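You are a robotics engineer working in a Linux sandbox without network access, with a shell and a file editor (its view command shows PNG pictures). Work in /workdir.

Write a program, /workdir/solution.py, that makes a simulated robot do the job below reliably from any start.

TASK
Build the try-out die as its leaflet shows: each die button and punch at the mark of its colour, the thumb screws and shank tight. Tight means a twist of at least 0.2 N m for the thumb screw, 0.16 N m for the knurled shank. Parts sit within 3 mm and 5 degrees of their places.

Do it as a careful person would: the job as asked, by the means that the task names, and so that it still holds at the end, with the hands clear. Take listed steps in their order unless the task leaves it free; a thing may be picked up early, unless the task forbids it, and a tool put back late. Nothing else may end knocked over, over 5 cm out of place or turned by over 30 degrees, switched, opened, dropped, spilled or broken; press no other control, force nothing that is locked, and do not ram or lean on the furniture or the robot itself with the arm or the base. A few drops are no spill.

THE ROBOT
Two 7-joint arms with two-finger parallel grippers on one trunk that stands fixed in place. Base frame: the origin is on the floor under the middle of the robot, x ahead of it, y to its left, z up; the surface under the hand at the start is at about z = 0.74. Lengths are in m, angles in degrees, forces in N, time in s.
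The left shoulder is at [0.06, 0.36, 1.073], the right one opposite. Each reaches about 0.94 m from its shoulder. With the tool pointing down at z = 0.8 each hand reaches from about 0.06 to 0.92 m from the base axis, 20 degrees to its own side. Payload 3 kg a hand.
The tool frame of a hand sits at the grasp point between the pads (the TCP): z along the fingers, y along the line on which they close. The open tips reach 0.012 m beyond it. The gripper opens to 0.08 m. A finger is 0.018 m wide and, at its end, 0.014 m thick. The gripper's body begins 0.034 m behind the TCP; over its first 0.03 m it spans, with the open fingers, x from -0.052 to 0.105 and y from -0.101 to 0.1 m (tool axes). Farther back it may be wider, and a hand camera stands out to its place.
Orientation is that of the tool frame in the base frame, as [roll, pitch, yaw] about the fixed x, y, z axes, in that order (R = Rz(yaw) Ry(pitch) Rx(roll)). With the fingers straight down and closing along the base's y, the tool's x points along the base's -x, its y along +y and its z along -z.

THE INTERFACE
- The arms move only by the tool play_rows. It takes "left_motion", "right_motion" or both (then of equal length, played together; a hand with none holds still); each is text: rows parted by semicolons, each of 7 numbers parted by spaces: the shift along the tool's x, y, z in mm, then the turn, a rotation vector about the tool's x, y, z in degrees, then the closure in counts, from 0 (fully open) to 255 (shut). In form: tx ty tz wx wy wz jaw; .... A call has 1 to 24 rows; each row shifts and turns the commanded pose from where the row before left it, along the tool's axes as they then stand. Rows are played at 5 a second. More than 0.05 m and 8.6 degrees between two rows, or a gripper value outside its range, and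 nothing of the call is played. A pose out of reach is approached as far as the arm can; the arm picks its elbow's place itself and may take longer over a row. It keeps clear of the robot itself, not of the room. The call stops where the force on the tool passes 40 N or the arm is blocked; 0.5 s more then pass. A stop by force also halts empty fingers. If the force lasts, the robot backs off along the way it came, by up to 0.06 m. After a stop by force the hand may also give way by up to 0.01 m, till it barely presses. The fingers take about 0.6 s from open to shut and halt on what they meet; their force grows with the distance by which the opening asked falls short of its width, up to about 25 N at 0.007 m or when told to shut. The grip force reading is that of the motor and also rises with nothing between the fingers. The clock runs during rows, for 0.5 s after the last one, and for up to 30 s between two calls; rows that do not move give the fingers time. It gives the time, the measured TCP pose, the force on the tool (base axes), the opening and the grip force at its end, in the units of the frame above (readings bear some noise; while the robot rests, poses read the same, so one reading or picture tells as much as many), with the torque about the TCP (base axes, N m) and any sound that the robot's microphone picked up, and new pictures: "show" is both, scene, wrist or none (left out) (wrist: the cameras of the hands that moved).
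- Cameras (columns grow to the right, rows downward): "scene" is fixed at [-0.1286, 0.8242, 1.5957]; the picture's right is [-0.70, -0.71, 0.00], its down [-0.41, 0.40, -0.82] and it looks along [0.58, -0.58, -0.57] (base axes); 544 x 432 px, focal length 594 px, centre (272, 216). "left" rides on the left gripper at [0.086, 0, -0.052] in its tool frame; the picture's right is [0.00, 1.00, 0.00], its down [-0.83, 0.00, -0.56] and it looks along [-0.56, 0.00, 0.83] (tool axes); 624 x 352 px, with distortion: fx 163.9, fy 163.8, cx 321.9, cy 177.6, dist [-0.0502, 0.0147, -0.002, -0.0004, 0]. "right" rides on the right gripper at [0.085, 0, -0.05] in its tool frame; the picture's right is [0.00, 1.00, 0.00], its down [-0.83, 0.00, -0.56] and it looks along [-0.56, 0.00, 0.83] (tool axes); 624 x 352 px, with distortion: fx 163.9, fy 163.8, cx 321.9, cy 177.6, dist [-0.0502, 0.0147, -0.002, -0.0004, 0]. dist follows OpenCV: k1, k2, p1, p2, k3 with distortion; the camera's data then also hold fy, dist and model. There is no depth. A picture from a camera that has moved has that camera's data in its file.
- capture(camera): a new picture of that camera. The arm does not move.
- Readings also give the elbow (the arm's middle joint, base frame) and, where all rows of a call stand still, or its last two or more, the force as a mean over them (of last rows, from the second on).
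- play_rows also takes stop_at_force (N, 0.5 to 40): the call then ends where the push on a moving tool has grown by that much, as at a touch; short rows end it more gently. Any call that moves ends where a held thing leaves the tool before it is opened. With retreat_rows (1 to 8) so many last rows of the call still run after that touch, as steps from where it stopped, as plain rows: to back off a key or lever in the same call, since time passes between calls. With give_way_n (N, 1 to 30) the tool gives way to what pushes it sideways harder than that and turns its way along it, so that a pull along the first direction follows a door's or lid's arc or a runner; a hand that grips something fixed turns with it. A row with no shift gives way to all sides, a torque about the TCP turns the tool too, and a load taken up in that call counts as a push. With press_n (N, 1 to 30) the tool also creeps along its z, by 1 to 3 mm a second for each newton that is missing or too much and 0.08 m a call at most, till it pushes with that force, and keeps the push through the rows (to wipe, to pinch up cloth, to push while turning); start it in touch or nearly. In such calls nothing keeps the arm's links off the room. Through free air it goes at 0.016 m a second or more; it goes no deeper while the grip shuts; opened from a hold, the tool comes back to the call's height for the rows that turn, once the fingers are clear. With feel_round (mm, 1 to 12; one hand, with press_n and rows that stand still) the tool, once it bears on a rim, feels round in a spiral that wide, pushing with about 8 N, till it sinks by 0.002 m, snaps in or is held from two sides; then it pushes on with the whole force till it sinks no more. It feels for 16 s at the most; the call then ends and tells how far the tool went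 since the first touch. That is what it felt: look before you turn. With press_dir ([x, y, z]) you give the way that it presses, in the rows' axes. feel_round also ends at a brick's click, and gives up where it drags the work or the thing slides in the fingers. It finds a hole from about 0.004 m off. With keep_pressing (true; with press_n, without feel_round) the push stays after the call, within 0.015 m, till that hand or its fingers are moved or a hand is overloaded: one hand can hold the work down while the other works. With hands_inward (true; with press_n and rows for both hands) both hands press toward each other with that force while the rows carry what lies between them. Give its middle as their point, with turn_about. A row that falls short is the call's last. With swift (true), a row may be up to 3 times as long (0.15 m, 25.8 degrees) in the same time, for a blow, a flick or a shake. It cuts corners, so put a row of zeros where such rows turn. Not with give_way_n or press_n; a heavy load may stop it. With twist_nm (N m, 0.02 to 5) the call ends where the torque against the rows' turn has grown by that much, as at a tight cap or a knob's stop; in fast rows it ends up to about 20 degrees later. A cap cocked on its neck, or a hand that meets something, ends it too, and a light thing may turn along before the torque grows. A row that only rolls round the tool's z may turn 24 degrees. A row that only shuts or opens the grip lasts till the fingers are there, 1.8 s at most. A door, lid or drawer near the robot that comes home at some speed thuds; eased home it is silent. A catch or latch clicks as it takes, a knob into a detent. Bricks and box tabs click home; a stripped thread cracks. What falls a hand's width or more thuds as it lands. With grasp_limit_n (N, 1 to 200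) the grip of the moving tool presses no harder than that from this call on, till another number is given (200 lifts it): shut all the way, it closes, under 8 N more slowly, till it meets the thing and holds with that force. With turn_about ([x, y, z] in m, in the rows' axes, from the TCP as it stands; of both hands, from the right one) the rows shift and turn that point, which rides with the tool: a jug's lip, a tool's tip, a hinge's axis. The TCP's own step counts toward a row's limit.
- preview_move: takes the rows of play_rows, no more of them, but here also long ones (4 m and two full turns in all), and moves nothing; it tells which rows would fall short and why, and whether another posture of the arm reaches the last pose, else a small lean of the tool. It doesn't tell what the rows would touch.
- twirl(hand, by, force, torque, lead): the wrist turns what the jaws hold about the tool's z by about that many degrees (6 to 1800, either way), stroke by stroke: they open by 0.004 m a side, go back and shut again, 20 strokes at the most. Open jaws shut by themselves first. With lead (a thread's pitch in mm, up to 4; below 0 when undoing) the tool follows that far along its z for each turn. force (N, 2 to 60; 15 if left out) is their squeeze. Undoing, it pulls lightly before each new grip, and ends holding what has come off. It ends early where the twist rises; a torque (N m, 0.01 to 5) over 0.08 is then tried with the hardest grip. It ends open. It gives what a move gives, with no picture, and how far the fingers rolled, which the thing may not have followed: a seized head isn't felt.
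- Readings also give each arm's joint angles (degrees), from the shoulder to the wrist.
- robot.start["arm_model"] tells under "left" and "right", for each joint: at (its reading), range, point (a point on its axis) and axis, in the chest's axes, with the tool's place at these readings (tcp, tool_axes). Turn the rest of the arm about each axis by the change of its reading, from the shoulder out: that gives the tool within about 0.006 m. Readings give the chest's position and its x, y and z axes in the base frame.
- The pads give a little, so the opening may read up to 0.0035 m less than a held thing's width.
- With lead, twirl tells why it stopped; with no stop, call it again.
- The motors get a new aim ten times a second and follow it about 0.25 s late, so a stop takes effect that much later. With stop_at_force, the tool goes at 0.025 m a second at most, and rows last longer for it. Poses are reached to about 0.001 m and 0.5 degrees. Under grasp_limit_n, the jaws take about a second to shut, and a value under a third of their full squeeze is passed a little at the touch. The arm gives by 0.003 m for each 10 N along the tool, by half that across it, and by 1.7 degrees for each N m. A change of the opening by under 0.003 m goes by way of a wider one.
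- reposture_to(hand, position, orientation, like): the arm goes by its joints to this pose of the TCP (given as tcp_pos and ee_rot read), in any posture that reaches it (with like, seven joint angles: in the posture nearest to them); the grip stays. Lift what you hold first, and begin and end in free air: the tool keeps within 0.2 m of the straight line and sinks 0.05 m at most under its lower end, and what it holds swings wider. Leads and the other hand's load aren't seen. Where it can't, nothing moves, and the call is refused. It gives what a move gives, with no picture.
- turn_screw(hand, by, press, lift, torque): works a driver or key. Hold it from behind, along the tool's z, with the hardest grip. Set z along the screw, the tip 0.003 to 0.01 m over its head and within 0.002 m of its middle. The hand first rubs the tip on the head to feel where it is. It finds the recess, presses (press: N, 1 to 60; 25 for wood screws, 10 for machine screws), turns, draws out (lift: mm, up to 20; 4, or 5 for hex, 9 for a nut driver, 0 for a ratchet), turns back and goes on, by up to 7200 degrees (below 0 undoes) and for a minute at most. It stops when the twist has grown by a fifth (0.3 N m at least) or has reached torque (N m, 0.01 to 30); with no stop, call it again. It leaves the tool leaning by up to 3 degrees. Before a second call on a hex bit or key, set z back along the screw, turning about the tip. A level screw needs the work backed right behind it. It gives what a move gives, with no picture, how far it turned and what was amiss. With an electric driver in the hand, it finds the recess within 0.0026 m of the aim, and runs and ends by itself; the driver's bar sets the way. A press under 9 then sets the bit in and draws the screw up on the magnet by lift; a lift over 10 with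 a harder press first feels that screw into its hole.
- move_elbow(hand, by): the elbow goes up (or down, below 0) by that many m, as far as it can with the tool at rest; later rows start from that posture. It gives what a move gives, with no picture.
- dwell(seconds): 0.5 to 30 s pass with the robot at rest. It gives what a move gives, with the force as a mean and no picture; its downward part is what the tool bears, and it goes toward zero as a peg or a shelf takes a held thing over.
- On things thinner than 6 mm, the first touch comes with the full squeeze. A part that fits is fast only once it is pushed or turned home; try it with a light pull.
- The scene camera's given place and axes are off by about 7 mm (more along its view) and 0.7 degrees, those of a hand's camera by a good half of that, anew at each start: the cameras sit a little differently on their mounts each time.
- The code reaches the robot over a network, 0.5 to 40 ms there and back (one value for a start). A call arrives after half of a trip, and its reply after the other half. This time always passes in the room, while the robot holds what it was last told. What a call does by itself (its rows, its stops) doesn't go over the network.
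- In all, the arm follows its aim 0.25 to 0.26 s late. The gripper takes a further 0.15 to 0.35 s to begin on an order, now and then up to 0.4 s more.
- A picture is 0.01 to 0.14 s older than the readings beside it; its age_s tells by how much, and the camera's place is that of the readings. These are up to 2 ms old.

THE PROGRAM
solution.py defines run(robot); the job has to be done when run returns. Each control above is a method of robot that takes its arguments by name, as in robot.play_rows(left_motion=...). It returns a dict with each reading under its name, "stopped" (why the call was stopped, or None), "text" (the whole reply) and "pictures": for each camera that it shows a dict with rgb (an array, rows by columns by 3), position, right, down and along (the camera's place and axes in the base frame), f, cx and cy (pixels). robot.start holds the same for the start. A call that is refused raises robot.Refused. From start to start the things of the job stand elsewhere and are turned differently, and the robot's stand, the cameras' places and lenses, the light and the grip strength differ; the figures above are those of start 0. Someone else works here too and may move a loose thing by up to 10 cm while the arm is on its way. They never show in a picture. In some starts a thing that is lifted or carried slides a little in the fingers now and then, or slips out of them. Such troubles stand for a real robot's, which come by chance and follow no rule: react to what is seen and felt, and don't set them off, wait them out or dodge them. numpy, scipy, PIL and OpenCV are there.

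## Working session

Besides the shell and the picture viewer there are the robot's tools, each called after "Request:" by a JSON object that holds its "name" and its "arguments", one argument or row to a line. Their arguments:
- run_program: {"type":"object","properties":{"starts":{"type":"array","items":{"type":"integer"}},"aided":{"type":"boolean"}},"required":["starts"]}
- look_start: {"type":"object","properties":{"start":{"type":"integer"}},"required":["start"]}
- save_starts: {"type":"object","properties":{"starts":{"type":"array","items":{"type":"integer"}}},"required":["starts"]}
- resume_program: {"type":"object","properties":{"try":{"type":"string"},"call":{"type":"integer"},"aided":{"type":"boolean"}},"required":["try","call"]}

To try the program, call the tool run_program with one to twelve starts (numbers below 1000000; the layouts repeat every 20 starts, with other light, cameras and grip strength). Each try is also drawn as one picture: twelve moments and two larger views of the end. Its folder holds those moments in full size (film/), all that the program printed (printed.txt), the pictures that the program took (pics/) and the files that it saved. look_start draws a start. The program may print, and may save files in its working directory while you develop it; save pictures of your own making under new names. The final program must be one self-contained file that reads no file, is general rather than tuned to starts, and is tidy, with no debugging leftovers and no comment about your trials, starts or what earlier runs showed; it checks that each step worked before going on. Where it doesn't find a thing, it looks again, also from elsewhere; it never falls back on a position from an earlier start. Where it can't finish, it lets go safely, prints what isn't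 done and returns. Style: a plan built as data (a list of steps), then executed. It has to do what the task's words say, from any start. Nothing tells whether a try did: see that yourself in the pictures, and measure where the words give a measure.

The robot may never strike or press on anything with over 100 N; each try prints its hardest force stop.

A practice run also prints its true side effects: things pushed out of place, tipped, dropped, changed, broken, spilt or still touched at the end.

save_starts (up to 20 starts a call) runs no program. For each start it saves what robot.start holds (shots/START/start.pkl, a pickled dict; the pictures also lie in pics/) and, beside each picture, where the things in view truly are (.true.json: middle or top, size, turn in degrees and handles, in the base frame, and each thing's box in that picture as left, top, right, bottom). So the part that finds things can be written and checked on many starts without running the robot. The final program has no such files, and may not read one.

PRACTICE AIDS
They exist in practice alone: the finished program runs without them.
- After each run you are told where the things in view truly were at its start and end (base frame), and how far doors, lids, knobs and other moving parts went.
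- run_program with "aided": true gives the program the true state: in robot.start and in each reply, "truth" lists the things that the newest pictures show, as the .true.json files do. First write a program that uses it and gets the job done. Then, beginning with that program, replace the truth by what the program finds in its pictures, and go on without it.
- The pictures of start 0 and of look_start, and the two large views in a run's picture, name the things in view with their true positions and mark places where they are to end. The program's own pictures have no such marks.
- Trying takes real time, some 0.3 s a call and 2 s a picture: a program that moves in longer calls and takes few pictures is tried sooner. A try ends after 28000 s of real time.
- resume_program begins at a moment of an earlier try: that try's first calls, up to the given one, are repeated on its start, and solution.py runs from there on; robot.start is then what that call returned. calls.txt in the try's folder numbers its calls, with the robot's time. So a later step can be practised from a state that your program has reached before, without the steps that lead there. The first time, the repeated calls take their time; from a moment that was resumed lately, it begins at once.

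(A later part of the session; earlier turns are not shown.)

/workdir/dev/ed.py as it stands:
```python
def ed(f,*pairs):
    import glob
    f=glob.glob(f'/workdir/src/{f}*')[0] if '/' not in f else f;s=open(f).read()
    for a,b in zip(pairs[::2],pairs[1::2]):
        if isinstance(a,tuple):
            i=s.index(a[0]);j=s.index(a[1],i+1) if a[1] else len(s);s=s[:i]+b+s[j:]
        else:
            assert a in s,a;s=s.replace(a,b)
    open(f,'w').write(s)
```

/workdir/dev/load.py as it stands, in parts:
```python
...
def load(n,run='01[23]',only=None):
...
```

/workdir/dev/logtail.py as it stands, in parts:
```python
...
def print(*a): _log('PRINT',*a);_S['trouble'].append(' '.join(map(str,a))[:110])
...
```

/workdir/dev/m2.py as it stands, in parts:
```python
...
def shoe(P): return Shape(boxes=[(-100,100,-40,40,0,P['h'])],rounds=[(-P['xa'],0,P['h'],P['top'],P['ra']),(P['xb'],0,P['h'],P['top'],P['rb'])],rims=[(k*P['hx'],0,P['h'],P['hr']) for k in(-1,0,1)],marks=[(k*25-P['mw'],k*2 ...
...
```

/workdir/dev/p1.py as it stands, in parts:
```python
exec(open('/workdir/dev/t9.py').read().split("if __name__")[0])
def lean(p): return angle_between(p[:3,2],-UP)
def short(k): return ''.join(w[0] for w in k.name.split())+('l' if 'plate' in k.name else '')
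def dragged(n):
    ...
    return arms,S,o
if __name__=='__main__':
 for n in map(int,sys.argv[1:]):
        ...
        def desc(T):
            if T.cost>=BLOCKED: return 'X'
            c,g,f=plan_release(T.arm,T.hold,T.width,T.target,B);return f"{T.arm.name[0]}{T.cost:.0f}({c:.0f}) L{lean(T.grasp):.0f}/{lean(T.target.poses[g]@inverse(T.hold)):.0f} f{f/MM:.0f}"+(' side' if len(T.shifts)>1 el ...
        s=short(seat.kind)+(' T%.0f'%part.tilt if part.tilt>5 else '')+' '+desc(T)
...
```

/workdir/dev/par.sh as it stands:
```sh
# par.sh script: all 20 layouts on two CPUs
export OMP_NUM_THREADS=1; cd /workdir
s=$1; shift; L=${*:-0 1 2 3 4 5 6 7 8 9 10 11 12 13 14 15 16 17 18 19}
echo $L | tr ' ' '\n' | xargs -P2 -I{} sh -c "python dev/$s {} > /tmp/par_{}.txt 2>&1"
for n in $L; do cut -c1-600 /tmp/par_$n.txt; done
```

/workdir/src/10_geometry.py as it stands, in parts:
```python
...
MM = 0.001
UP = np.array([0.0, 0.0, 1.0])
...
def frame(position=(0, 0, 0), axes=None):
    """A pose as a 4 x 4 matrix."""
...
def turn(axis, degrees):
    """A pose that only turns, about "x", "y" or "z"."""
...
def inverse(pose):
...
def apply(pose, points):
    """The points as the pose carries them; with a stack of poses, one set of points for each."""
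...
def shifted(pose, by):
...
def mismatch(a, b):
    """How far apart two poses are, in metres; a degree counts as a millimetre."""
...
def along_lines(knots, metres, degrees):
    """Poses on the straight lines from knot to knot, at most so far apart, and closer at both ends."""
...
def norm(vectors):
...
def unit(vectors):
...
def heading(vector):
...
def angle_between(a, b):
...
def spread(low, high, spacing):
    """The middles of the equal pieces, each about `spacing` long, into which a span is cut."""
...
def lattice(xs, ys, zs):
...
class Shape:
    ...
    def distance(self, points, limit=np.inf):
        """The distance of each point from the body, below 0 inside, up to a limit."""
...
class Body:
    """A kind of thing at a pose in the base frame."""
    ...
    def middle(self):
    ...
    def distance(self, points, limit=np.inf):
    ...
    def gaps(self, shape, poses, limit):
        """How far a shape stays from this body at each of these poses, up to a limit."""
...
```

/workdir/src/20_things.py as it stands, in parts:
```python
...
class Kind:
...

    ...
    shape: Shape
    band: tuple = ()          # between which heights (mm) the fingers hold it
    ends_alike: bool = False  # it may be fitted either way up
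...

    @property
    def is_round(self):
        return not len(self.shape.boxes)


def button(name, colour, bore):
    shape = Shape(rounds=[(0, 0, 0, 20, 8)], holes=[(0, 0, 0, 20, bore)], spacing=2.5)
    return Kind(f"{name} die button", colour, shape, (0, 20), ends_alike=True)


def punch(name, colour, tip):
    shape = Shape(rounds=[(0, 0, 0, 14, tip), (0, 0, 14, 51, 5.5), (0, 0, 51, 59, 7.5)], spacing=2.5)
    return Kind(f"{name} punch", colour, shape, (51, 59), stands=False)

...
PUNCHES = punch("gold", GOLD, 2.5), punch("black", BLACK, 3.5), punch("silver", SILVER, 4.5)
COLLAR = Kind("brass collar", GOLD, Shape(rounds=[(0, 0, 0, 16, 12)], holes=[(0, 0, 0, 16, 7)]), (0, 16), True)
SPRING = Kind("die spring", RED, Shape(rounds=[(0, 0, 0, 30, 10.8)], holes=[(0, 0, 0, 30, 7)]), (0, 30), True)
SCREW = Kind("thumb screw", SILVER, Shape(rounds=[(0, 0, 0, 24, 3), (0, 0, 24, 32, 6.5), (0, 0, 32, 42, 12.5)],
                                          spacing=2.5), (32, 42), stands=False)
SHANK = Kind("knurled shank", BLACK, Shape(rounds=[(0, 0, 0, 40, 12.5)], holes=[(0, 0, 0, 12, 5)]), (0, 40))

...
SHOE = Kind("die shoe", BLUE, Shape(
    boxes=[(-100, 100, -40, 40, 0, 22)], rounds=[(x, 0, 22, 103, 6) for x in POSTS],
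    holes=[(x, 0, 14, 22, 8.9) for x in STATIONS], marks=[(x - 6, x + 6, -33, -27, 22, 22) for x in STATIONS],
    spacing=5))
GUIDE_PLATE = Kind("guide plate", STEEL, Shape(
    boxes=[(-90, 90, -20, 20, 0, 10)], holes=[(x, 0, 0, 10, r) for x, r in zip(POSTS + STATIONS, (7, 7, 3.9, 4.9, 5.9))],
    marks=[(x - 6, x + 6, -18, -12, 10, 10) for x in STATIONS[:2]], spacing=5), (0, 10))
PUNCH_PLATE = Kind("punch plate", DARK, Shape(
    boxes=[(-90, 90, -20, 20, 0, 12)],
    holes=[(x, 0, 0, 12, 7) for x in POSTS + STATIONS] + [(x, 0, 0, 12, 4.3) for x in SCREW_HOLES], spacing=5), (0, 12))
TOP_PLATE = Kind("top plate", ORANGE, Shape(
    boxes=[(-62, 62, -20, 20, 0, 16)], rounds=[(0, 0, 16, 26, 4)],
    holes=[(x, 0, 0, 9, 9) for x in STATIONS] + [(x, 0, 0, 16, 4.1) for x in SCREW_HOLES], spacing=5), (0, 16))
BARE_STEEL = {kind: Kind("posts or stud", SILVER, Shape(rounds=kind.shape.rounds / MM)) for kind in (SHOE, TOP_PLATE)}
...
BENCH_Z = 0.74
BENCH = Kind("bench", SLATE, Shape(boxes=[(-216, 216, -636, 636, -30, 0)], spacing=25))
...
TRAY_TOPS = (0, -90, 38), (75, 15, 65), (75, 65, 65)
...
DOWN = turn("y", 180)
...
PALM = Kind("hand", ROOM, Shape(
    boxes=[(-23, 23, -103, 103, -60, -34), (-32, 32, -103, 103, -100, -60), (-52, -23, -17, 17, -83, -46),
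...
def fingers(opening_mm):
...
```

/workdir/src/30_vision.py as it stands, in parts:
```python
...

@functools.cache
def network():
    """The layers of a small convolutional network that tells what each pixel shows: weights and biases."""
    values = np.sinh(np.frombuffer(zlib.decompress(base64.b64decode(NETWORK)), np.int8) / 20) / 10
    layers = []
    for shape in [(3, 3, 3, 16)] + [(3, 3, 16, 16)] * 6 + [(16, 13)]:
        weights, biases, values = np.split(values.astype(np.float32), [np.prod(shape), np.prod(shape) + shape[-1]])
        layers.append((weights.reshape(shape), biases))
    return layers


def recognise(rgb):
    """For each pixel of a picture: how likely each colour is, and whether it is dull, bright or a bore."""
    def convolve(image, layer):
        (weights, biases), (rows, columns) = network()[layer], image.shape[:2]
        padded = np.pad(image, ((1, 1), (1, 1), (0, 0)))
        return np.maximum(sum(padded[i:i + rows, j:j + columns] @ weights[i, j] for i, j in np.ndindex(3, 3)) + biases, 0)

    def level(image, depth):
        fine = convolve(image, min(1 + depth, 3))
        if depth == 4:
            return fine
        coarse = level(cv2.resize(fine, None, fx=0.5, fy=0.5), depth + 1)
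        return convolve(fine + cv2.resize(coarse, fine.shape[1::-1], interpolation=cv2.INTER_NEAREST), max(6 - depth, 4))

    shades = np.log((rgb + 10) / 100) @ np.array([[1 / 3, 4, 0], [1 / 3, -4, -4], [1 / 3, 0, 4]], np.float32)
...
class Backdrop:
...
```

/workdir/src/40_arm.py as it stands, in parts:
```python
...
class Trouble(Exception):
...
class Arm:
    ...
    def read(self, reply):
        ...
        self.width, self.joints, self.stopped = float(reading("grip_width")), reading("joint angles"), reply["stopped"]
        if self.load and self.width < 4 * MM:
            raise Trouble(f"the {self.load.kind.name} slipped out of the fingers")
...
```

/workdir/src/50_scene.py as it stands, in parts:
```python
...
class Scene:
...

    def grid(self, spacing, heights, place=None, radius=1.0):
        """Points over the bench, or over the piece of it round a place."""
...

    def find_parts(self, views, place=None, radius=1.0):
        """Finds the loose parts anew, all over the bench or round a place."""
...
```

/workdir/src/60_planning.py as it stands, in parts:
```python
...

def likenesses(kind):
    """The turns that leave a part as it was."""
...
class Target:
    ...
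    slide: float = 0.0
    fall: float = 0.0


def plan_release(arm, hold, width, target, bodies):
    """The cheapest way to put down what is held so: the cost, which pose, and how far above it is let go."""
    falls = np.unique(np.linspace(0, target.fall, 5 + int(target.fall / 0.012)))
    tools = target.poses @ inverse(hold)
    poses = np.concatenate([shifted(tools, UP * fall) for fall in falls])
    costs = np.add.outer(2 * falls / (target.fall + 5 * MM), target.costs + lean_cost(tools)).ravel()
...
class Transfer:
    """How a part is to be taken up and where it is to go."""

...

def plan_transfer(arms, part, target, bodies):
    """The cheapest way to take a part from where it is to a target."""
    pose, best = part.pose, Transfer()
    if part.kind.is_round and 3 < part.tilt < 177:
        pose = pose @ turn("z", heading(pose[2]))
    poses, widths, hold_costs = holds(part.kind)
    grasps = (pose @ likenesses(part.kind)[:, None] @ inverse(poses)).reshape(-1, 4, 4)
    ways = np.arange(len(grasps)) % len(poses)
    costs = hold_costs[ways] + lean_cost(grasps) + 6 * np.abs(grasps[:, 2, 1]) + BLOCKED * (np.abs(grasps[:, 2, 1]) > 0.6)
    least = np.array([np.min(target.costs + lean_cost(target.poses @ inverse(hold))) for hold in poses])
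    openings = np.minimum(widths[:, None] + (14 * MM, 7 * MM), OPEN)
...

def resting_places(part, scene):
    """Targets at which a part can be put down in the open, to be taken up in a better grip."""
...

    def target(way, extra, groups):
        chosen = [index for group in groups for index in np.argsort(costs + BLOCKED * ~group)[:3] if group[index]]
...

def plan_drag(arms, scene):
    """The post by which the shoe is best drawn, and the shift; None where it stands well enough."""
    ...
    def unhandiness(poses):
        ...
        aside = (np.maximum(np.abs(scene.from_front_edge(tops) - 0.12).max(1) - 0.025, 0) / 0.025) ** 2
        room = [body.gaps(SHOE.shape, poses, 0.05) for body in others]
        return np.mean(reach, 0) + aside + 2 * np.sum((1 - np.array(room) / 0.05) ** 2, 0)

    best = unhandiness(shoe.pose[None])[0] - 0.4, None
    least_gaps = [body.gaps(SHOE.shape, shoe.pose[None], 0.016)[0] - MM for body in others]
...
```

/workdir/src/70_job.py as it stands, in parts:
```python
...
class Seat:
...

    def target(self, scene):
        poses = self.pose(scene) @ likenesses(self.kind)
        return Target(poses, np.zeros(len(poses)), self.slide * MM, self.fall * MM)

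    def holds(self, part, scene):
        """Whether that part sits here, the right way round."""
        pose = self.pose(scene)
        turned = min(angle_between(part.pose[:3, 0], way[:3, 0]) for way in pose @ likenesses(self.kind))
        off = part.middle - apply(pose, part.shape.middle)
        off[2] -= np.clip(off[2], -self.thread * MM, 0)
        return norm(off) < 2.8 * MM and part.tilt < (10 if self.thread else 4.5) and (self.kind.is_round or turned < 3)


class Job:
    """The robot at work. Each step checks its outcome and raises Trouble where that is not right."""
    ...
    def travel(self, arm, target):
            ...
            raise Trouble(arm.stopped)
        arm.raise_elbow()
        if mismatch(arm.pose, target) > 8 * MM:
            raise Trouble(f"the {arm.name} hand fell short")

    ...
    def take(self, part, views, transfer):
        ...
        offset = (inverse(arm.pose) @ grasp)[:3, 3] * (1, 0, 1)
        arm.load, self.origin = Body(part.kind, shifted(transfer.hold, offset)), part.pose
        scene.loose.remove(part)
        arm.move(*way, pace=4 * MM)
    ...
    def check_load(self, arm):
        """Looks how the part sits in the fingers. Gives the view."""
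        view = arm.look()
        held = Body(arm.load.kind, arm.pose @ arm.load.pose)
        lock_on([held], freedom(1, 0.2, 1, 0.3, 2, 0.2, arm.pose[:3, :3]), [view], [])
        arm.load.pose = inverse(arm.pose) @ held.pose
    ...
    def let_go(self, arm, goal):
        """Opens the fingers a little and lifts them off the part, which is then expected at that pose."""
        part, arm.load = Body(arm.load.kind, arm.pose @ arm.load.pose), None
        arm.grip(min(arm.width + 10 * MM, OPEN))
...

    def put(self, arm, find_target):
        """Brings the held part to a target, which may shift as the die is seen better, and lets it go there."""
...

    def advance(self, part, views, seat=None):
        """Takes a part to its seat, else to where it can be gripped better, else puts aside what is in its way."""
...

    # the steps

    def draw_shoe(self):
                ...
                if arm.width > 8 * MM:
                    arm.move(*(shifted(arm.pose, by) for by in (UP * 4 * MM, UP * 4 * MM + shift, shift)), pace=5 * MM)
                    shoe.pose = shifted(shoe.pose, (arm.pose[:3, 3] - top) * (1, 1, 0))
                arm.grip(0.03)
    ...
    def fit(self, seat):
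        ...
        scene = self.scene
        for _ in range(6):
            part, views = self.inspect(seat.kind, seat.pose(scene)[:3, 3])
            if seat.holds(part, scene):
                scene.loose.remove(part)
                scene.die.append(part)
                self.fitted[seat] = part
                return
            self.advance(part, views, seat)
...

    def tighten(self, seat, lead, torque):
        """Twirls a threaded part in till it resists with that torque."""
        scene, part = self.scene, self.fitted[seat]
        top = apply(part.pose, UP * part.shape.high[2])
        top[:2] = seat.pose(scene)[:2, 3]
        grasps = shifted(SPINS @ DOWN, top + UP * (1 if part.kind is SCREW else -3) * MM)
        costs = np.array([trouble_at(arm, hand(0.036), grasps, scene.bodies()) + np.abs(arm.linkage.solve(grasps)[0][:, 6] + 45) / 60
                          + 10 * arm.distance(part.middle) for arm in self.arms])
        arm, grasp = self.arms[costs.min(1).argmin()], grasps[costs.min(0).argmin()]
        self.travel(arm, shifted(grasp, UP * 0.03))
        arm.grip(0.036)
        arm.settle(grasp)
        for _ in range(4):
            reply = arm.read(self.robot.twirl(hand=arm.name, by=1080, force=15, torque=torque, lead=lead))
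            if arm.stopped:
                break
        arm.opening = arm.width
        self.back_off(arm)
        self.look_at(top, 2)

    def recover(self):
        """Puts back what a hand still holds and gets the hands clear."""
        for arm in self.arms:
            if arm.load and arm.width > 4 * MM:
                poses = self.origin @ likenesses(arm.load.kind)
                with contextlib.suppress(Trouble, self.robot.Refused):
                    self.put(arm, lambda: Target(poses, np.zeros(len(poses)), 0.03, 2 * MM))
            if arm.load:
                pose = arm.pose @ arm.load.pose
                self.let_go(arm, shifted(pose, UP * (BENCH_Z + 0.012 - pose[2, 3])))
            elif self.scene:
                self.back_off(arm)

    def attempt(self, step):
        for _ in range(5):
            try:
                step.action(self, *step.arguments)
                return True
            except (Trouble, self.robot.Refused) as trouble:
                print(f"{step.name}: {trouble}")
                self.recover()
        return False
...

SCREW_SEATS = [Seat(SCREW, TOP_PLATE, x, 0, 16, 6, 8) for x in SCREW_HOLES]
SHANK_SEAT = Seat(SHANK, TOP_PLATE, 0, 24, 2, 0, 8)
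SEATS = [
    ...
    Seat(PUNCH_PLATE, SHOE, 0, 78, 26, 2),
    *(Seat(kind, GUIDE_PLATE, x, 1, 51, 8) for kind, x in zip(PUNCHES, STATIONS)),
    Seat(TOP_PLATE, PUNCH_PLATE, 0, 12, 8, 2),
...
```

```bash
cd /workdir && export OMP_NUM_THREADS=1 && cp -r src /tmp/src_a && PYTHONPATH=dev python - <<'E'
from ed import ed
ed('20','''    band: tuple = ()          # between which heights (mm) the fingers hold it''','''    grips: tuple = ()         # at which heights (mm) the fingers may hold it''',
'shape, (0, 20), ends_alike=True)','shape, (16, 12), ends_alike=True)','shape, (51, 59), stands=False)','shape, (55, 39), stands=False)',
'holes=[(0, 0, 0, 16, 7)]), (0, 16), True)','holes=[(0, 0, 0, 16, 7)]), (12, 8), True)','holes=[(0, 0, 0, 30, 7)]), (0, 30), True)','holes=[(0, 0, 0, 30, 7)]), (26, 22, 17), True)',
'spacing=2.5), (32, 42), stands=False)','spacing=2.5), (37,), stands=False)','holes=[(0, 0, 0, 12, 5)]), (0, 40))','holes=[(0, 0, 0, 12, 5)]), (34, 27, 20, 8))',
'spacing=5), (0, 10))','spacing=5), (5,))','spacing=5), (0, 12))','spacing=5), (6,))','spacing=5), (0, 16))','spacing=5), (8, 14))')
ed('60',('@functools.cache\ndef holds','def likenesses'),'''@functools.cache
def holds(kind):
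    """The ways to hold a part: its poses in the tool's frame, the widths between the pads, and the costs."""
    shape, found = kind.shape, []
    layers = shape.rounds[:, 2:] * (1, 1, 2) if kind.is_round else [(*shape.boxes[0, 2], shape.size[1])]
    pitches, depths = range(-170, 181, 10) if kind.is_round else range(-30, 31, 10), np.array([0, 3, 5, 7, 8.5, 10]) * MM
    for height, pitch, depth in itertools.product(np.array(kind.grips) * MM, pitches, depths):
        low, high, width = next(layer for layer in layers if layer[0] < height < layer[1])
        pose = frame(UP * depth) @ turn("y", pitch) @ DOWN @ frame(-UP * height)
        x, _, z = apply(pose, lattice(np.linspace(-3, 3, 7) * MM, [0], spread(low, high, MM / 2)).reshape(-1, 3)).T
        on_pad = (np.abs(x) < 9 * MM) & (z > -7 * MM) & (z < 12 * MM)
        share, hull = on_pad.mean() * max((high - low) / (13 * MM), 1), apply(pose, shape.hull)
        if (share > 0.28 and PALM.shape.distance(hull).min() > 3 * MM
                and fingers(round(width / MM) + 1).shape.distance(hull).min() > 0):
            shallowness = 6 * max(1 - share, 0) + 200 * max(z[on_pad].min() + 2 * MM, 0)
            found.append((pose, width, shallowness + 30 * abs(shape.high[2] - 6 * MM - height) * kind.is_round))
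    if kind.is_round:
        found += [(frame(UP * depth) @ DOWN @ turn("x", side) @ frame(-shape.middle), shape.size[2], 3 + 250 * depth)
                  for depth in depths for side in (-90, 90)]
    if len(shape.marks):
        found += [(pose @ turn("z", 180), width, cost) for pose, width, cost in found]
    return [np.array(column) for column in zip(*found)]


''',
'''    pose, best = part.pose, Transfer()
    if part.kind.is_round and 3 < part.tilt < 177:
        pose = pose @ turn("z", heading(pose[2]))
    poses, widths, hold_costs = holds(part.kind)
    grasps = (pose @ likenesses(part.kind)[:, None] @ inverse(poses)).reshape(-1, 4, 4)
''','''    turns, best = likenesses(part.kind), Transfer()
    if part.kind.is_round and 3 < part.tilt < 177:
        turns = turn("z", heading(part.pose[2])) @ np.concatenate([turns, turns @ turn("z", 7.5)])
    poses, widths, hold_costs = holds(part.kind)
    grasps = (part.pose @ turns[:, None] @ inverse(poses)).reshape(-1, 4, 4)
''',
('def resting_places','    def target(way'),'''def in_the_way(transfer, parts):
    """Those of the parts that the hand would meet as it takes something up."""
    way = along_lines([transfer.grasp, *(shifted(transfer.grasp, shift) for shift in transfer.shifts)], 6 * MM, 8)
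    return [part for part in parts if crowding(hand(transfer.opening), np.array([transfer.grasp, *way]), [part]).max() > 2.5]


def openness(spots, bodies):
    """How far each spot is from the nearest thing that rises above it."""
    room = np.full(len(spots), 0.07)
    for body in bodies:
        for point in body.hull:
            room = np.where(point[2] > spots[:, 2] + 3 * MM, np.minimum(room, norm((spots - point)[:, :2])), room)
        room[body.distance(spots + UP * 3 * MM) < 0] = 0
    return room


def resting_places(part, scene, avoid=()):
    """Targets at which a part can be put down in the open, well away from the parts to avoid."""
    kind, tray = part.kind, scene.fixtures[0]
    levels = [scene.grid(0.02, [0]), apply(tray.pose, lattice(spread(-0.085, 0.085, 0.02), spread(-0.105, 0.105, 0.02), [0.012]))]
    spots = np.vstack([level.reshape(-1, 3) for level in levels] + [apply(tray.pose, np.array(TRAY_TOPS) * MM)])
    inside, room = scene.from_edges(spots), openness(spots, scene.bodies(but=[part]))
    costs = 40 * (0.07 - room) + 4 * norm(spots - scene.die[0].middle) + DICE.uniform(0, 0.5, len(spots))
    costs += BLOCKED * ((room < kind.shape.reach + 5 * MM) | (norm((spots - part.middle)[:, :2]) < 0.02))
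    costs += sum(60 * np.maximum(0.14 - norm(spots - other.middle), 0) for other in avoid)

''',
'def plan_drag(','''def plan_push(arms, part, scene):
    """The arm, the pose of its shut fingers and the shift by which they best push a part out into the open."""
    bodies, foot, runs = scene.bodies(but=[part]), part.hull[:, 2].min(), np.arange(0.01, 0.135, 0.01)
    lengthwise = turn("z", heading(part.pose[:3, 2 * part.kind.is_round]))
    tools = lengthwise @ np.concatenate([SPINS @ DOWN @ turn("y", lean) for lean in (0, -20, 20, -40, 40)])
    tips = apply(tools, fingers(0).shape.hull[fingers(0).shape.hull[:, 2] > 0])
    best = BLOCKED, None
    for way in (lengthwise @ SPINS[::1 if part.kind.is_round else 12])[:, :3, 0]:
        poses = np.array([shifted(part.pose, way * run + UP * 3 * MM) for run in runs])
        spots = part.middle * (1, 1, 0) + UP * foot + np.outer(runs, way)
        clear = [body.gaps(part.shape, poses, MM) > 0 for body in bodies]
        clear.append(scene.from_edges(spots) > min(scene.from_edges(part.middle) - 5 * MM, 0.07))
        closeness = 100 * (0.07 - openness(spots, bodies)) + 8 * runs + BLOCKED * (1 - np.cumprod(np.all(clear, 0)))
        shift, starts = way * (runs[np.argmin(closeness)] + 4 * MM), tools.copy()
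        behind = np.min((part.hull - part.middle) @ way) - np.max(tips @ way, 1) - 4 * MM
        starts[:, :3, 3] = part.middle * (1, 1, 0) + np.outer(behind, way) + np.outer(foot + 3 * MM - tips[..., 2].min(1), UP)
        costs = closeness.min() + lean_cost(starts) + 4 * np.abs(starts[:, :3, 0] @ way * (starts[:, :3, 1] @ way))
        costs += 2 * abs(way @ lengthwise[:3, 1]) + crowding(hand(0), starts, [part]) + DICE.uniform(0, 1)
        for arm in arms:
            cost, index = cheapest(costs, lambda indices: np.max(
                [trouble_at(arm, hand(0), shifted(starts[indices], by), bodies)
                 for by in (UP * 0.04, *np.outer((0, 0.25, 0.5, 0.75, 1), shift))], 0))
            best = min(best, (cost, (arm, starts[index], shift)), key=lambda option: option[0])
    if best[1] is None:
        raise Trouble(f"the {part.kind.name} can neither be gripped nor pushed free")
    return best[1]


def plan_drag(''','unhandiness(shoe.pose[None])[0] - 0.4','unhandiness(shoe.pose[None])[0] - 0.6')
ed('50','''    def grid(self''','''    def from_edges(self, points):
        return np.min((BENCH.shape.high - np.abs(apply(inverse(self.bench.pose), points)))[..., :2], -1)

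    def grid(self''',
'''    def find_parts(self''','''    def confirm_die(self, view, held):
        """Checks in one view, past a part in the hand, that the die stands where it did."""
        others = [*self.bodies(but=self.die), held]
        if likeness(self.die[0], [Backdrop(view, others + self.die[1:])]) < -0.2:
            raise Trouble("the die shoe is not where it was")
        align([(self.die, freedom(0.3, 0.3, yaw=0.1))], [view], others, (2, 1.5, 1.5))

    def find_parts(self''')
ed('70',('    def advance(self','    # the steps'),'''    def push(self, part):
        """Pushes a part out into the open with the shut fingers."""
        arm, start, shift = plan_push(self.arms, part, self.scene)
        arm.grip(0)
        self.travel(arm, shifted(start, UP * 0.04))
        arm.settle(start, 1.2 * MM)
        if not arm.stopped:
            arm.move(shifted(start, shift), shifted(start, shift - unit(shift) * 4 * MM), pace=3 * MM, stop_at_force=15)
            part.pose = shifted(part.pose, (arm.pose - start)[:3, 3] * (1, 1, 0))
        self.back_off(arm)

    def advance(self, part, views, seat=None, waiting=()):
        """Takes a part to its seat, else to an open place; else puts aside what is in its way, else pushes it free.

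        waiting: the parts that this one is in the way of.
        """
        scene = self.scene
        goals = [(0, seat.target(scene))] if seat else []
        goals += [(7, target) for target in resting_places(part, scene, waiting)]
        transfer = plan_best(self.arms, part, goals, scene.bodies(but=[part]))
        if transfer.cost < BLOCKED:
            self.take(part, views, transfer)
            return self.put(transfer.arm, seat if seat and transfer.target is goals[0][1] else transfer.target)
        others = [other for other in scene.loose if other not in (part, *waiting)]
        bodies = scene.bodies(but=[part, *others]) + [Body(other.kind, other.pose, movable=True) for other in others]
        transfer = plan_best(self.arms, part, goals, bodies)
        for other in in_the_way(transfer, others) if transfer.cost < BLOCKED and len(waiting) < 2 else []:
            return self.advance(*self.inspect(other.kind, other.middle), waiting=(part, *waiting))
        return self.push(part)

''',
('    def put(self','    def push(self'),'''    def put(self, arm, place):
        """Brings the held part to a seat or to another target, and lets it go there."""
        scene, name, on_die = self.scene, arm.load.kind.name, isinstance(place, Seat)
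        for _ in range(4):
            target = place.target(scene) if on_die else place
            cost, index, fall = plan_release(arm, arm.load.pose, arm.width, target, scene.bodies())
            if cost >= BLOCKED:
                raise Trouble(f"there is no room to put the {name} down as it is held")
            above = shifted(target.poses[index], UP * (target.slide + 0.015))
            self.travel(arm, above @ inverse(arm.load.pose))
            view = self.check_load(arm)
            if on_die:
                scene.confirm_die(view, arm.held)
                target = place.target(scene)
            if mismatch(above, arm.held.pose) < 8 * MM:
                if self.lower(arm, target.poses[index], target.slide, fall) or not target.slide:
                    return self.let_go(arm, target.poses[index])
                arm.move(shifted(arm.pose, UP * (view.tool - arm.pose)[2, 3]), pace=4 * MM, give_way_n=2)
        raise Trouble(f"the {name} does not go in")

''',
'''        view = arm.look()
        held = Body(arm.load.kind, arm.pose @ arm.load.pose)
''','''        view, held = arm.look(), arm.held
''','part, arm.load = Body(arm.load.kind, arm.pose @ arm.load.pose), None','part, arm.load = arm.held, None',
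'''        arm.raise_elbow()
        if mismatch''','''        arm.raise_elbow()
        arm.settle(target, 4 * MM)
        if mismatch''',
'''        arm.load, self.origin = Body(part.kind, shifted(transfer.hold, offset)), part.pose
''','''        arm.load = Body(part.kind, shifted(transfer.hold, offset))
        self.origin = Target.at(part, transfer.shifts[-1][2] - 0.015, 5 * MM)
''',
'''                    arm.move(*(shifted(arm.pose, by) for by in (UP * 4 * MM, UP * 4 * MM + shift, shift)), pace=5 * MM)
''','''                    for by in UP * 7 * MM, shift / 2, shift / 2, -UP * 6 * MM:
                        if not arm.stopped:
                            arm.move(shifted(arm.pose, by), pace=5 * MM)
''',
('    def target(self, scene):','class Job'),'''    def target(self, scene):
        return Target.at(Body(self.kind, self.pose(scene)), self.slide * MM, self.fall * MM)

    def holds(self, part, scene):
        """Whether that part sits here, the right way round."""
        poses = self.target(scene).poses
        off = part.middle - apply(poses[0], part.shape.middle)
        off[2] -= np.clip(off[2], -self.thread * MM, 0)
        turned, tilted = (min(angle_between(part.pose[:3, axis], pose[:3, axis]) for pose in poses) for axis in (0, 2))
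        return norm(off) < 2.8 * MM and (tilted < 10 if self.kind.is_round else max(turned, tilted) < 3)


''',
'''                scene.die.append(part)
''','''                scene.die.append(part)
                part.pose = frame((*part.middle[:2], seat.pose(scene)[2, 3])) @ turn("z", heading(part.pose[:, 0]))
''',
('    def tighten(self','    def attempt(self'),'''    def tighten(self, seat, lead, torque):
        """Twirls a threaded part in till it resists with that torque, and looks whether it is down."""
        scene, part = self.scene, self.fitted[seat]
        top = np.r_[seat.pose(scene)[:2, 3], part.hull[:, 2].max()]
        grasps = shifted(SPINS @ DOWN, top + UP * (1 if part.kind is SCREW else -3) * MM)
        costs = np.array([trouble_at(arm, hand(0.036), grasps, scene.bodies()) + 10 * arm.distance(top)
                          + np.abs(arm.linkage.solve(grasps)[0][:, 6] + 45) / 60 for arm in self.arms])
        arm, grasp = self.arms[costs.min(1).argmin()], grasps[costs.min(0).argmin()]
        self.travel(arm, shifted(grasp, UP * 0.03))
        arm.grip(0.036)
        arm.settle(grasp)
        for _ in range(5):
            if not arm.stopped:
                arm.read(self.robot.twirl(hand=arm.name, by=1080, force=15, torque=torque, lead=lead))
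        resists = "torque asked" in (arm.stopped or "")
        self.back_off(arm)
        views = self.look_at(top)
        scene.find_die(views)
        home = shifted(seat.pose(scene), -UP * seat.thread * MM)
        lock_on([part], freedom(0.5, 0.5, 3), views, scene.bodies(), [home])
        if not resists or part.pose[2, 3] > home[2, 3] + 2 * MM:
            raise Trouble(f"the {part.kind.name} is not tight")

    def recover(self):
        """Puts down what a hand still holds, gets the hands clear and looks where the die stands."""
        calm = contextlib.suppress(Trouble, self.robot.Refused)
        for arm in self.arms:
            for target in [self.origin, *resting_places(arm.held, self.scene)] if arm.load else []:
                with calm:
                    if arm.load and not arm.is_shut:
                        self.put(arm, target)
            with calm:
                if arm.load and not arm.is_shut:
                    arm.move(shifted(arm.pose, UP * (BENCH_Z - arm.pose[2, 3])), pace=4 * MM, stop_at_force=8)
            with calm:
                if arm.load:
                    self.let_go(arm, shifted(arm.held.pose, UP * (BENCH_Z + 0.02 - arm.held.middle[2])))
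                elif self.scene:
                    self.back_off(arm)

''',
'''                print(f"{step.name}: {trouble}")
''','''                print(f"{step.name}: {trouble}")
''',
'Seat(SCREW, TOP_PLATE, x, 0, 16, 6, 8)','Seat(SCREW, TOP_PLATE, x, -2, 18, 6, 6)','Seat(SHANK, TOP_PLATE, 0, 24, 2, 0, 8)','Seat(SHANK, TOP_PLATE, 0, 19, 7, 1, 3)',
'Seat(kind, GUIDE_PLATE, x, 1, 51, 8)','Seat(kind, GUIDE_PLATE, x, 1.5, 51, 8)')
ed('60','''    fall: float = 0.0

''','''    fall: float = 0.0

    @classmethod
    def at(cls, part, slide, fall):
        poses = part.pose @ likenesses(part.kind)
        return cls(poses, np.zeros(len(poses)), slide, fall)

''')
ed('40','''        if self.load and self.width < 4 * MM:''','''        if self.load and self.is_shut:''','''    @property
    def at_rest''','''    @property
    def is_shut(self):
        return self.width < 4 * MM

    @property
    def held(self):
        return Body(self.load.kind, self.pose @ self.load.pose)

    @property
    def at_rest''')
E
cat > dev/p2.py <<'E'
# kinematic dry run of the plan; N or N:seed (one part dropped at random)
exec(open('/workdir/dev/p1.py').read().split("\nif __name__")[0])
recognise=lambda rgb:(None,None)
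class Dry(Job):
    def __init__(s,arms,S): s.arms,s.scene,s.fitted,s.o=arms,S,{},[]
    def inspect(s,kind,near): return min((p for p in s.scene.loose if p.kind is kind),key=lambda p:norm(p.middle-near)),[]
    def take(s,part,views,T): s.T,s.part,s.tilt=T,part,part.tilt;s.scene.loose.remove(part)
    def put(s,arm,place):
        T=s.T;c,g,f=plan_release(arm,T.hold,T.width,T.target,s.scene.bodies());goal=T.target.poses[g];seat=isinstance(place,Seat)
        arm.pose=shifted(T.grasp,T.shifts[-1]);arm.joints=arm.linkage.solve([arm.pose])[0][0];arm.width=T.width;arm.opening=0;arm.load=Body(s.part.kind,T.hold);bad=''
        try: route(arm,shifted(goal,UP*(T.target.slide+.015))@inverse(T.hold),s.scene)
        except Trouble: bad=' NOROUTE'
        if T.cost>7 or not seat or bad: s.o.append(f"{short(s.part.kind)}{' T%.0f'%s.tilt*int(s.tilt>5)} {arm.name[0]}{T.cost:.0f} w{T.width/MM:.0f} L{lean(T.grasp):.0f}/{lean(goal@inverse(T.hold)):.0f}"+(f' f{f/MM:.0f}' if seat else f' >{(goal[:3,3]/MM).round().astype(int)} T{angle_between(goal[:3,2],UP):.0f}')+bad)
        s.scene.loose.append(Body(s.part.kind,goal))
    def push(s,part):
        arm,st,sh=plan_push(s.arms,part,s.scene);s.o.append(f'PUSH {short(part.kind)} {(sh[:2]/MM).round()} L{lean(st):.0f}');part.pose=shifted(part.pose,sh-unit(sh)*.004)
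if __name__=='__main__':
 for n in map(int,sys.argv[1:]):
    arms,S,o=dragged(n);J=Dry(arms,S);T0=time.process_time()
    for seat in SEATS+[SHANK_SEAT]:
        try: J.fit(seat)
        except Trouble as e:
            J.o.append('FAIL '+str(e));p=J.inspect(seat.kind,seat.pose(S)[:3,3])[0];S.loose.remove(p);S.die.append(Body(seat.kind,seat.pose(S)))
    print(n,len(o),(S.die[0].pose[:2,3]/MM).round(),'%.0fs'%(time.process_time()-T0),' | '.join(J.o),flush=True)
E
sed -i 's/cut -c1-600/cut -c1-800/' dev/par.sh; time sh dev/par.sh p2.py 1 6 7 9 11 13 14 16 17 18 19; cat /tmp/train_c.txt
```

```text
1 1 [627. -93.] 33s FAIL the brass collar can neither be gripped nor pushed free
6 3 [639. -63.] 44s gdb T90 r9 w16 L20/70 f4 | sdb T90 l12 w16 L0/90 >[ 540 -237  740] T0 | PUSH gp [  2. -14.] L40 | FAIL the gold punch can neither be gripped nor pushed free
7 1 [619. -44.] 29s sp l9 w15 L0/0 >[730 328 754] T0
9 2 [593. -11.] 41s ts l8 w25 L0/0 >[679 198 754] T0 | FAIL the die spring can neither be gripped nor pushed free
11 2 [ 588. -119.] 32s gp T86 l16 w15 L8/90 f8
13 2 [628.  -6.] 40s bdb T89 l13 w16 L1/90 >[730 353 805] T0 | sdb T90 l14 w16 L0/90 >[730 353 805] T0 | sp l9 w15 L0/0 >[730 278 754] T0
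14 1 [590. -90.] 22s PUSH ppl [  0. 134.] L0
16 2 [628. -54.] 21s gp T86 l22 w15 L10/80 >[730 328 754] T0
17 2 [604. -58.] 124s bp l9 w15 L0/0 >[730 228 754] T0 | PUSH ts [-14.   1.] L0 | PUSH ts [-14.   1.] L0 | PUSH ts [-14.   1.] L0 | PUSH ts [-14.   1.] L0 | PUSH ts [14. -1.] L20 | PUSH ts [-14.   1.] L0 | FAIL the thumb screw does not come to sit in its place
18 1 [626.  17.] 50s PUSH gp [12. -7.] L0 | PUSH gp [14. -3.] L20 | FAIL the gold punch can neither be gripped nor pushed free | sp T86 l8 w15 L26/60 f8
19 0 [ 599. -183.] 30s PUSH ppl [14.  1.] L0 | PUSH ppl [14.  1.] L0 | PUSH ppl [14.  1.] L0 | ppl r9 w40 L20/20 f0 | tpl r7 w40 L0/0 f0
16548 0.318 76 93 93 84 75 56 95 90 93 86 66 end 93.4
real	6m13.099s
user	8m6.535s
sys	0m0.647s
```

```bash
cd /workdir && export OMP_NUM_THREADS=1 && cat > dev/why.py <<'E'
exec(open('/workdir/dev/p2.py').read().split("\nif __name__")[0])
def why(arms,S,part):
    I=inverse(S.fixtures[0 if part.kind.is_round else 1].pose);d=lambda g:f'{short(g.kind)} {(apply(I,[g.middle])[0]/MM).round()}'+(str((I@g.pose)[:3,2*g.kind.is_round]) if g.tilt>5 or not g.kind.is_round else '')
    print(d(part),pr(part.pose),'near',[d(g) for g in S.loose+S.die if g is not part and norm(g.middle-part.middle)<.125 and (g.hull[:,2].max()>.785 or norm(g.middle-part.middle)<.05)])
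    turns=likenesses(part.kind)
    if part.kind.is_round and 3<part.tilt<177: turns=turn("z",heading(part.pose[2]))@np.concatenate([turns,turns@turn("z",7.5)])
    P,W,C=holds(part.kind);G=(part.pose@turns[:,None]@inverse(P)).reshape(-1,4,4);w=np.tile(W,len(turns));ok=(lean_cost(G)<9)&(np.abs(G[:,2,1])<.6)
    for x in np.unique(w):
        g=G[ok&(w==x)];h=hand(x+.007);n=[len(g)];g=g[crowding(h,g,S.bodies(but=S.loose))<99];n+=[len(g)]
        if len(g): g=g[np.min([strain(a,g,S.bodies()) for a in arms],0)<99];n+=[len(g)]
        if len(g): g=g[crowding(h,g,S.bodies(but=[part]))<99];n+=[len(g)]
        print('  w',x,'all/fixed/reach/loose',n,[round(lean(p)) for p in g[:8]])
if __name__=='__main__':
  for n,k in ((1,COLLAR),(6,PUNCHES[0]),(9,SPRING),(17,SCREW),(18,PUNCHES[0]),(19,PUNCH_PLATE)):
    arms,S,o=dragged(n);print(n,end=' ');why(arms,S,max((p for p in S.loose if p.kind is k),key=lambda p:p.tilt))
E
python dev/why.py
```

```text
1 bc [111. -57.  12.][ 1.   -0.04 -0.  ] [758.  181.1 752. ] y-92.2 t90.1 near ['gp [123.  13.  29.]', 'bp [ 75. -10.  43.]', 'sp [116.  62.  29.]', 'ts [ 41. -55.  33.]', 'ks [  0. -30.  32.]']
  w 0.016 all/fixed/reach/loose [600, 0] []
  w 0.024 all/fixed/reach/loose [8208, 0] []
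6 gp [129.  74.   6.][-0.14  0.99  0.06] [788.2 282.9 744.5] y-121.9 t86.6 near ['bp [122. -12.  29.]', 'sp [138.  81.  29.]']
  w 0.011 all/fixed/reach/loose [1188, 0] []
  w 0.015 all/fixed/reach/loose [1584, 0] []
  w 0.059000000000000004 all/fixed/reach/loose [300, 1, 1, 0] []
9 ds [142. -60.  11.][-1.    0.01 -0.  ] [811.9 228.  751. ] y-7.3 t90.1 near ['gp [123.   5.  29.]', 'bp [ 75. -10.  43.]', 'ts [ 53. -84.  33.]']
  w 0.0216 all/fixed/reach/loose [12312, 0] []
  w 0.03 all/fixed/reach/loose [600, 10, 10, 0] []
17 ts [ -21. -145.    8.][-0.96  0.04  0.29] [654.2  92.3 741.9] y71.3 t73.0 near ['ts [ 46. -89.  34.][0.15 0.   0.99]']
  w 0.025 all/fixed/reach/loose [2442, 0] []
  w 0.042 all/fixed/reach/loose [300, 0] []
18 gp [53. 10. 18.][-0.03  1.    0.06] [709.  318.5 756.5] y-193.3 t86.3 near ['bp [130. -44.  29.]', 'ks [ -0. -30.  32.]']
  w 0.011 all/fixed/reach/loose [1188, 0] []
  w 0.015 all/fixed/reach/loose [1584, 0] []
  w 0.059000000000000004 all/fixed/reach/loose [300, 0] []
19 ppl [-43. 181.   6.][-1.   -0.08  0.  ] [ 611.9 -356.8  740.1] y-175.4 t0.0 near []
  w 0.04 all/fixed/reach/loose [80, 0] []
```

```bash
cd /workdir && export OMP_NUM_THREADS=1 && PYTHONPATH=dev python - <<'E'
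from ed import ed
ed('60','''        found += [(frame(UP * depth) @ DOWN @ turn("x", side) @ frame(-shape.middle), shape.size[2], 3 + 250 * depth)
                  for depth in depths for side in (-90, 90)]
''','''        for aside, depth, end in itertools.product((-6, 0, 6), (3, 6, 8.5, 10, 11.5), (-90, 90)):
            pose = frame((aside * MM, 0, depth * MM)) @ DOWN @ turn("x", end) @ frame(-shape.middle)
            found.append((pose, shape.size[2], 3 + (depth + abs(aside)) / 4))
''',
'''    """How a part is to be taken up and where it is to go."""''','''    """How a part is to be taken up and where it is to go; with no target, how it is to be pushed."""''',
('def plan_transfer','    least = np.array'),'''def grasps_of(part):
    """The tool poses in which a part can be gripped where it is, which hold each one gives, and the costs."""
    turns, (poses, _, costs) = likenesses(part.kind), holds(part.kind)
    if part.kind.is_round and 3 < part.tilt < 177:
        turns = turn("z", heading(part.pose[2])) @ np.concatenate([turns, turns @ turn("z", 7.5)])
    grasps = (part.pose @ turns[:, None] @ inverse(poses)).reshape(-1, 4, 4)
    ways, slopes = np.arange(len(grasps)) % len(poses), np.abs(grasps[:, 2, 1])
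    return grasps, ways, costs[ways] + lean_cost(grasps) + 6 * slopes + BLOCKED * (slopes > 0.6)


def plan_transfer(arms, part, target, bodies):
    """The cheapest way to take a part from where it is to a target."""
    (poses, widths, _), (grasps, ways, costs), best = holds(part.kind), grasps_of(part), Transfer()
''',
('def in_the_way','def resting_places'),'''def in_the_way(transfer, parts):
    """Those of the parts that the hand would meet in a transfer."""
    way = along_lines([transfer.grasp, *(shifted(transfer.grasp, shift) for shift in transfer.shifts)], 6 * MM, 8)
    return [part for part in parts if crowding(hand(transfer.opening), np.array([transfer.grasp, *way]), [part]).max() > 2.5]


''',
'''    inside, room = scene.from_edges(spots), openness(spots, scene.bodies(but=[part]))
''','''    inside, room = scene.from_edges(spots), np.full(len(spots), 0.07)
    for body in scene.bodies(but=[part]):
        for point in body.hull:
            room = np.where(point[2] > spots[:, 2] + 3 * MM, np.minimum(room, norm((spots - point)[:, :2])), room)
        room[body.distance(spots + UP * 3 * MM) < 0] = 0
''',
('def plan_push','def plan_drag'),'''def plan_push(arms, part, scene, bodies):
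    """The cheapest way to push a part, with the shut fingers, to where it can be gripped."""
    foot, runs, best = part.hull[:, 2].min(), np.arange(0.01, 0.15, 0.01), Transfer()
    grasps, ways, costs = grasps_of(part)
    costs += BLOCKED * (apply(grasps, fingers(40).shape.hull[::9])[..., 2].min(1) < foot + 1.5 * MM)
    widths = holds(part.kind)[1][ways]
    samples = {width: grasps[np.argsort(costs + BLOCKED * (widths != width))[:12:2]] for width in np.unique(widths)}
    lengthwise = turn("z", heading(part.pose[:3, 2 * part.kind.is_round]))
    tools = lengthwise @ np.concatenate([SPINS @ DOWN @ turn("y", lean) for lean in (0, -20, 20, -40, 40)])
    tips = apply(tools, fingers(0).shape.hull[fingers(0).shape.hull[:, 2] > 0])
    for way in (lengthwise @ SPINS[::1 if part.kind.is_round else 12])[:, :3, 0]:
        shifts = np.array([frame(way * run) for run in runs])
        clear = [body.gaps(part.shape, shifts @ shifted(part.pose, UP * 3 * MM), MM) > 0 for body in bodies]
        clear.append(scene.from_edges(part.middle + shifts[:, :3, 3]) > min(scene.from_edges(part.middle) - 5 * MM, 0.05))
        gains = np.min([crowding(hand(width + 10 * MM, 2), shifts @ grasp, bodies)
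                        for width in samples for grasp in samples[width]], 0)
        gains = 2 * np.minimum(gains, 15) + 8 * np.abs(runs - 0.04) + BLOCKED * (1 - np.cumprod(np.all(clear, 0)))
        shift, starts = way * (runs[np.argmin(gains)] + 4 * MM), tools.copy()
        behind = np.min((part.hull - part.middle) @ way) - np.max(tips @ way, 1) - 4 * MM
        starts[:, :3, 3] = part.middle * (1, 1, 0) + np.outer(behind, way) + np.outer(foot + 3 * MM - tips[..., 2].min(1), UP)
        costs = gains.min() + lean_cost(starts) + 4 * np.abs(starts[:, :3, 0] @ way * (starts[:, :3, 1] @ way))
        costs += 2 * abs(way @ lengthwise[:3, 1]) + crowding(hand(0), starts, [part]) + DICE.uniform(0, 1)
        for arm in arms if costs.min() < best.cost else []:
            cost, index = cheapest(costs, lambda indices: np.max(
                [trouble_at(arm, hand(0), shifted(starts[indices], by), bodies)
                 for by in (UP * 0.04, *np.linspace(0 * shift, shift, 5))], 0))
            if cost < best.cost:
                best = Transfer(cost, arm, starts[index], shifts=[shift])
    return best


''',
'''        room = [body.gaps(SHOE.shape, poses, 0.05) for body in others]
        return np.mean(reach, 0) + aside + 2 * np.sum((1 - np.array(room) / 0.05) ** 2, 0)
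''','''        rooms = [0.11 if body in scene.loose and (body.tilt > 10 or not body.kind.is_round) else 0.05 for body in others]
        crowded = [((room - body.gaps(SHOE.shape, poses, room)) / 0.035) ** 2 for body, room in zip(others, rooms)]
        return np.mean(reach, 0) + aside + np.sum(crowded, 0)
''')
ed('70',('    def push(self','    # the steps'),'''    def push(self, part, transfer):
        """Pushes a part along with the shut fingers."""
        arm, start, (shift,) = transfer.arm, transfer.grasp, transfer.shifts
        arm.grip(0)
        self.travel(arm, shifted(start, UP * 0.04))
        arm.settle(start, 1.2 * MM)
        if not arm.stopped:
            arm.move(shifted(start, shift), shifted(start, shift - unit(shift) * 4 * MM), pace=3 * MM, stop_at_force=15)
            part.pose = shifted(part.pose, (arm.pose - start)[:3, 3] * (1, 1, 0))
        self.back_off(arm)

    def advance(self, part, views, seat=None, waiting=()):
        """Takes a part to its seat, else to an open place, else pushes it free; or first puts aside what is in the way.

        waiting: the parts that this one is in the way of.
        """
        scene = self.scene
        goals = [(0, seat.target(scene))] if seat else []
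        goals += [(7, target) for target in resting_places(part, scene, waiting)]
        others = [other for other in scene.loose if other not in (part, *waiting) and len(waiting) < 2]
        tidied = scene.bodies(but=[part, *others]) + [Body(other.kind, other.pose, movable=True) for other in others]
        for (plan, aim), bodies in itertools.product(((plan_best, goals), (plan_push, scene)), (scene.bodies(but=[part]), tidied)):
            transfer = plan(self.arms, part, aim, bodies)
            if transfer.cost >= BLOCKED:
                continue
            if bodies is tidied:
                for other in in_the_way(transfer, others):
                    return self.advance(*self.inspect(other.kind, other.middle), waiting=(part, *waiting))
            elif transfer.target:
                self.take(part, views, transfer)
                return self.put(transfer.arm, seat if seat and transfer.target is goals[0][1] else transfer.target)
            else:
                return self.push(part, transfer)
        raise Trouble(f"the {part.kind.name} can neither be gripped nor pushed free")

''','''        for _ in range(6):
            part, views = self.inspect''','''        for _ in range(8):
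            part, views = self.inspect''')
ed('/workdir/dev/p2.py',('    def push(s',"s.o.append(f'PUSH"),'''    def push(s,part,T):
        st,sh=T.grasp,T.shifts[0];''',"J.o.append('FAIL '+str(e));","J.o.append('FAIL '+str(e));pickle.dump([[(b.kind.name,b.pose) for b in g] for g in (S.die,S.loose)],open(f'/tmp/fail{n}.pkl','wb'));")
E
time sh dev/par.sh p2.py 1 6 9 17 18 19; cat /tmp/train_c.txt
```

```text
1 1 [627. -93.] 39s FAIL the brass collar can neither be gripped nor pushed free
6 3 [639. -63.] 99s gdb T90 r9 w16 L20/70 f4 | sdb T90 l12 w16 L0/90 >[ 540 -237  740] T0 | PUSH gp [  2. -14.] L40 | sp l9 w15 L0/0 >[730 228 754] T0 | PUSH gp [-19.  14.] L0 | PUSH gp [ -3. -24.] L0 | FAIL the gold punch can neither be gripped nor pushed free
9 1 [602. -82.] 99s ts l8 w25 L0/0 >[679 198 754] T0 | ds T90 l23 w30 L8/0 >[716 -83 751] T90 | ds T90 r18 w30 L7/0 >[716 -93 751] T90 | PUSH ds [14. -0.] L0 | ds T90 r19 w30 L7/0 >[716 -33 751] T90 | ds T90 r18 w30 L7/0 >[716 -73 751] T90 | PUSH ds [14. -4.] L0 | ds T90 r18 w30 L7/0 >[716 -53 751] T90 | FAIL the die spring does not come to sit in its place
17 1 [ 588. -115.] 37s bp l9 w15 L0/0 >[730 228 754] T0 | ts T73 l8 w25 L8/70 f0
18 1 [626.  17.] 58s PUSH gp [12. -7.] L0 | PUSH gp [14. -3.] L20 | FAIL the gold punch can neither be gripped nor pushed free | sp T86 l8 w15 L26/60 f8
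19 1 [ 594. -124.] 20s tpl r7 w40 L0/0 f0
16548 0.318 76 93 93 84 75 56 95 90 93 86 66 end 93.4
real	4m38.178s
user	6m2.025s
sys	0m0.466s
```

```bash
cd /workdir && export OMP_NUM_THREADS=1 && cat > /tmp/a.py <<'E'
exec(open('/workdir/dev/why.py').read().split("\nif __name__")[0])
for n,k in ((6,PUNCHES[0]),(18,PUNCHES[0]),(1,COLLAR)):
    arms,S,o=dragged(n);part=max((p for p in S.loose if p.kind is k),key=lambda p:p.tilt);G,ways,C=grasps_of(part);W=holds(k)[1][ways]
    for w in np.unique(W):
        g=G[(C<99)&(W==w)];B=S.bodies(but=S.loose);gaps=np.array([[b.gaps(pc.shape,g,.01) for b in B] for pc,_ in hand(w+.007)]);m=gaps.min((0,1))
        for i in np.argsort(-m)[:2]: print(n,w,'lean %.0f'%lean(g[i]),[(('fing','palm')[p],B[j].kind.name,round(gaps[p,j,i]/MM,1)) for p in(0,1) for j in range(len(B)) if gaps[p,j,i]<.004],(inverse(g[i])@np.r_[part.middle,1]/MM)[:3])
E
python /tmp/a.py
```

```text
6 0.011 lean 15 [('fing', 'bench', np.float64(-1.6)), ('fing', 'parts tray', np.float64(4.0)), ('palm', 'parts tray', np.float64(-1.9))] [ 9.5  0.  10. ]
6 0.011 lean 15 [('fing', 'bench', np.float64(-1.6)), ('fing', 'parts tray', np.float64(4.0)), ('palm', 'parts tray', np.float64(-1.9))] [-9.5  0.  10. ]
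6 0.015 lean 15 [('fing', 'bench', np.float64(-1.2)), ('fing', 'parts tray', np.float64(0.7)), ('palm', 'parts tray', np.float64(-1.6))] [-25.5  -0.   10. ]
6 0.015 lean 15 [('fing', 'bench', np.float64(-1.2)), ('fing', 'parts tray', np.float64(0.7)), ('palm', 'parts tray', np.float64(-1.6))] [25.5  0.  10. ]
6 0.059000000000000004 lean 3 [('fing', 'bench', np.float64(3.0))] [-6.   0.  11.5]
6 0.059000000000000004 lean 3 [('fing', 'bench', np.float64(3.0)), ('palm', 'parts tray', np.float64(2.7))] [-0.   0.  11.5]
18 0.011 lean 16 [('fing', 'parts tray', np.float64(-4.8)), ('palm', 'parts tray', np.float64(-4.9))] [9.36 0.   8.35]
18 0.011 lean 16 [('fing', 'parts tray', np.float64(-4.8)), ('palm', 'parts tray', np.float64(-4.9))] [-9.36  0.    8.35]
18 0.015 lean 33 [('fing', 'bench', np.float64(2.5)), ('fing', 'parts tray', np.float64(-5.9)), ('palm', 'bench', np.float64(-1.4)), ('palm', 'parts tray', np.float64(-5.4))] [-23.96   0.    17.22]
18 0.015 lean 33 [('fing', 'bench', np.float64(2.5)), ('fing', 'parts tray', np.float64(-5.9)), ('palm', 'bench', np.float64(-1.4)), ('palm', 'parts tray', np.float64(-5.4))] [23.96 -0.   17.22]
18 0.059000000000000004 lean 15 [('fing', 'parts tray', np.float64(-0.3)), ('palm', 'parts tray', np.float64(-0.1))] [ 0.  -0.  11.5]
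18 0.059000000000000004 lean 15 [('fing', 'parts tray', np.float64(-0.3)), ('palm', 'parts tray', np.float64(-0.1))] [-0.   0.  11.5]
1 0.016 lean 0 [('fing', 'parts tray', np.float64(-0.5)), ('palm', 'leaflet', np.float64(0.1)), ('palm', 'parts tray', np.float64(3.5))] [-6.   0.  11.5]
1 0.016 lean 0 [('fing', 'parts tray', np.float64(-0.5)), ('palm', 'leaflet', np.float64(0.1)), ('palm', 'parts tray', np.float64(3.5))] [-6.   0.  11.5]
1 0.024 lean 23 [('fing', 'bench', np.float64(-1.2)), ('palm', 'leaflet', np.float64(-0.8)), ('palm', 'parts tray', np.float64(-1.4))] [ 4.  0. 10.]
1 0.024 lean 23 [('fing', 'bench', np.float64(-2.6)), ('palm', 'leaflet', np.float64(-1.3)), ('palm', 'parts tray', np.float64(-1.4))] [4.  0.  8.5]
```

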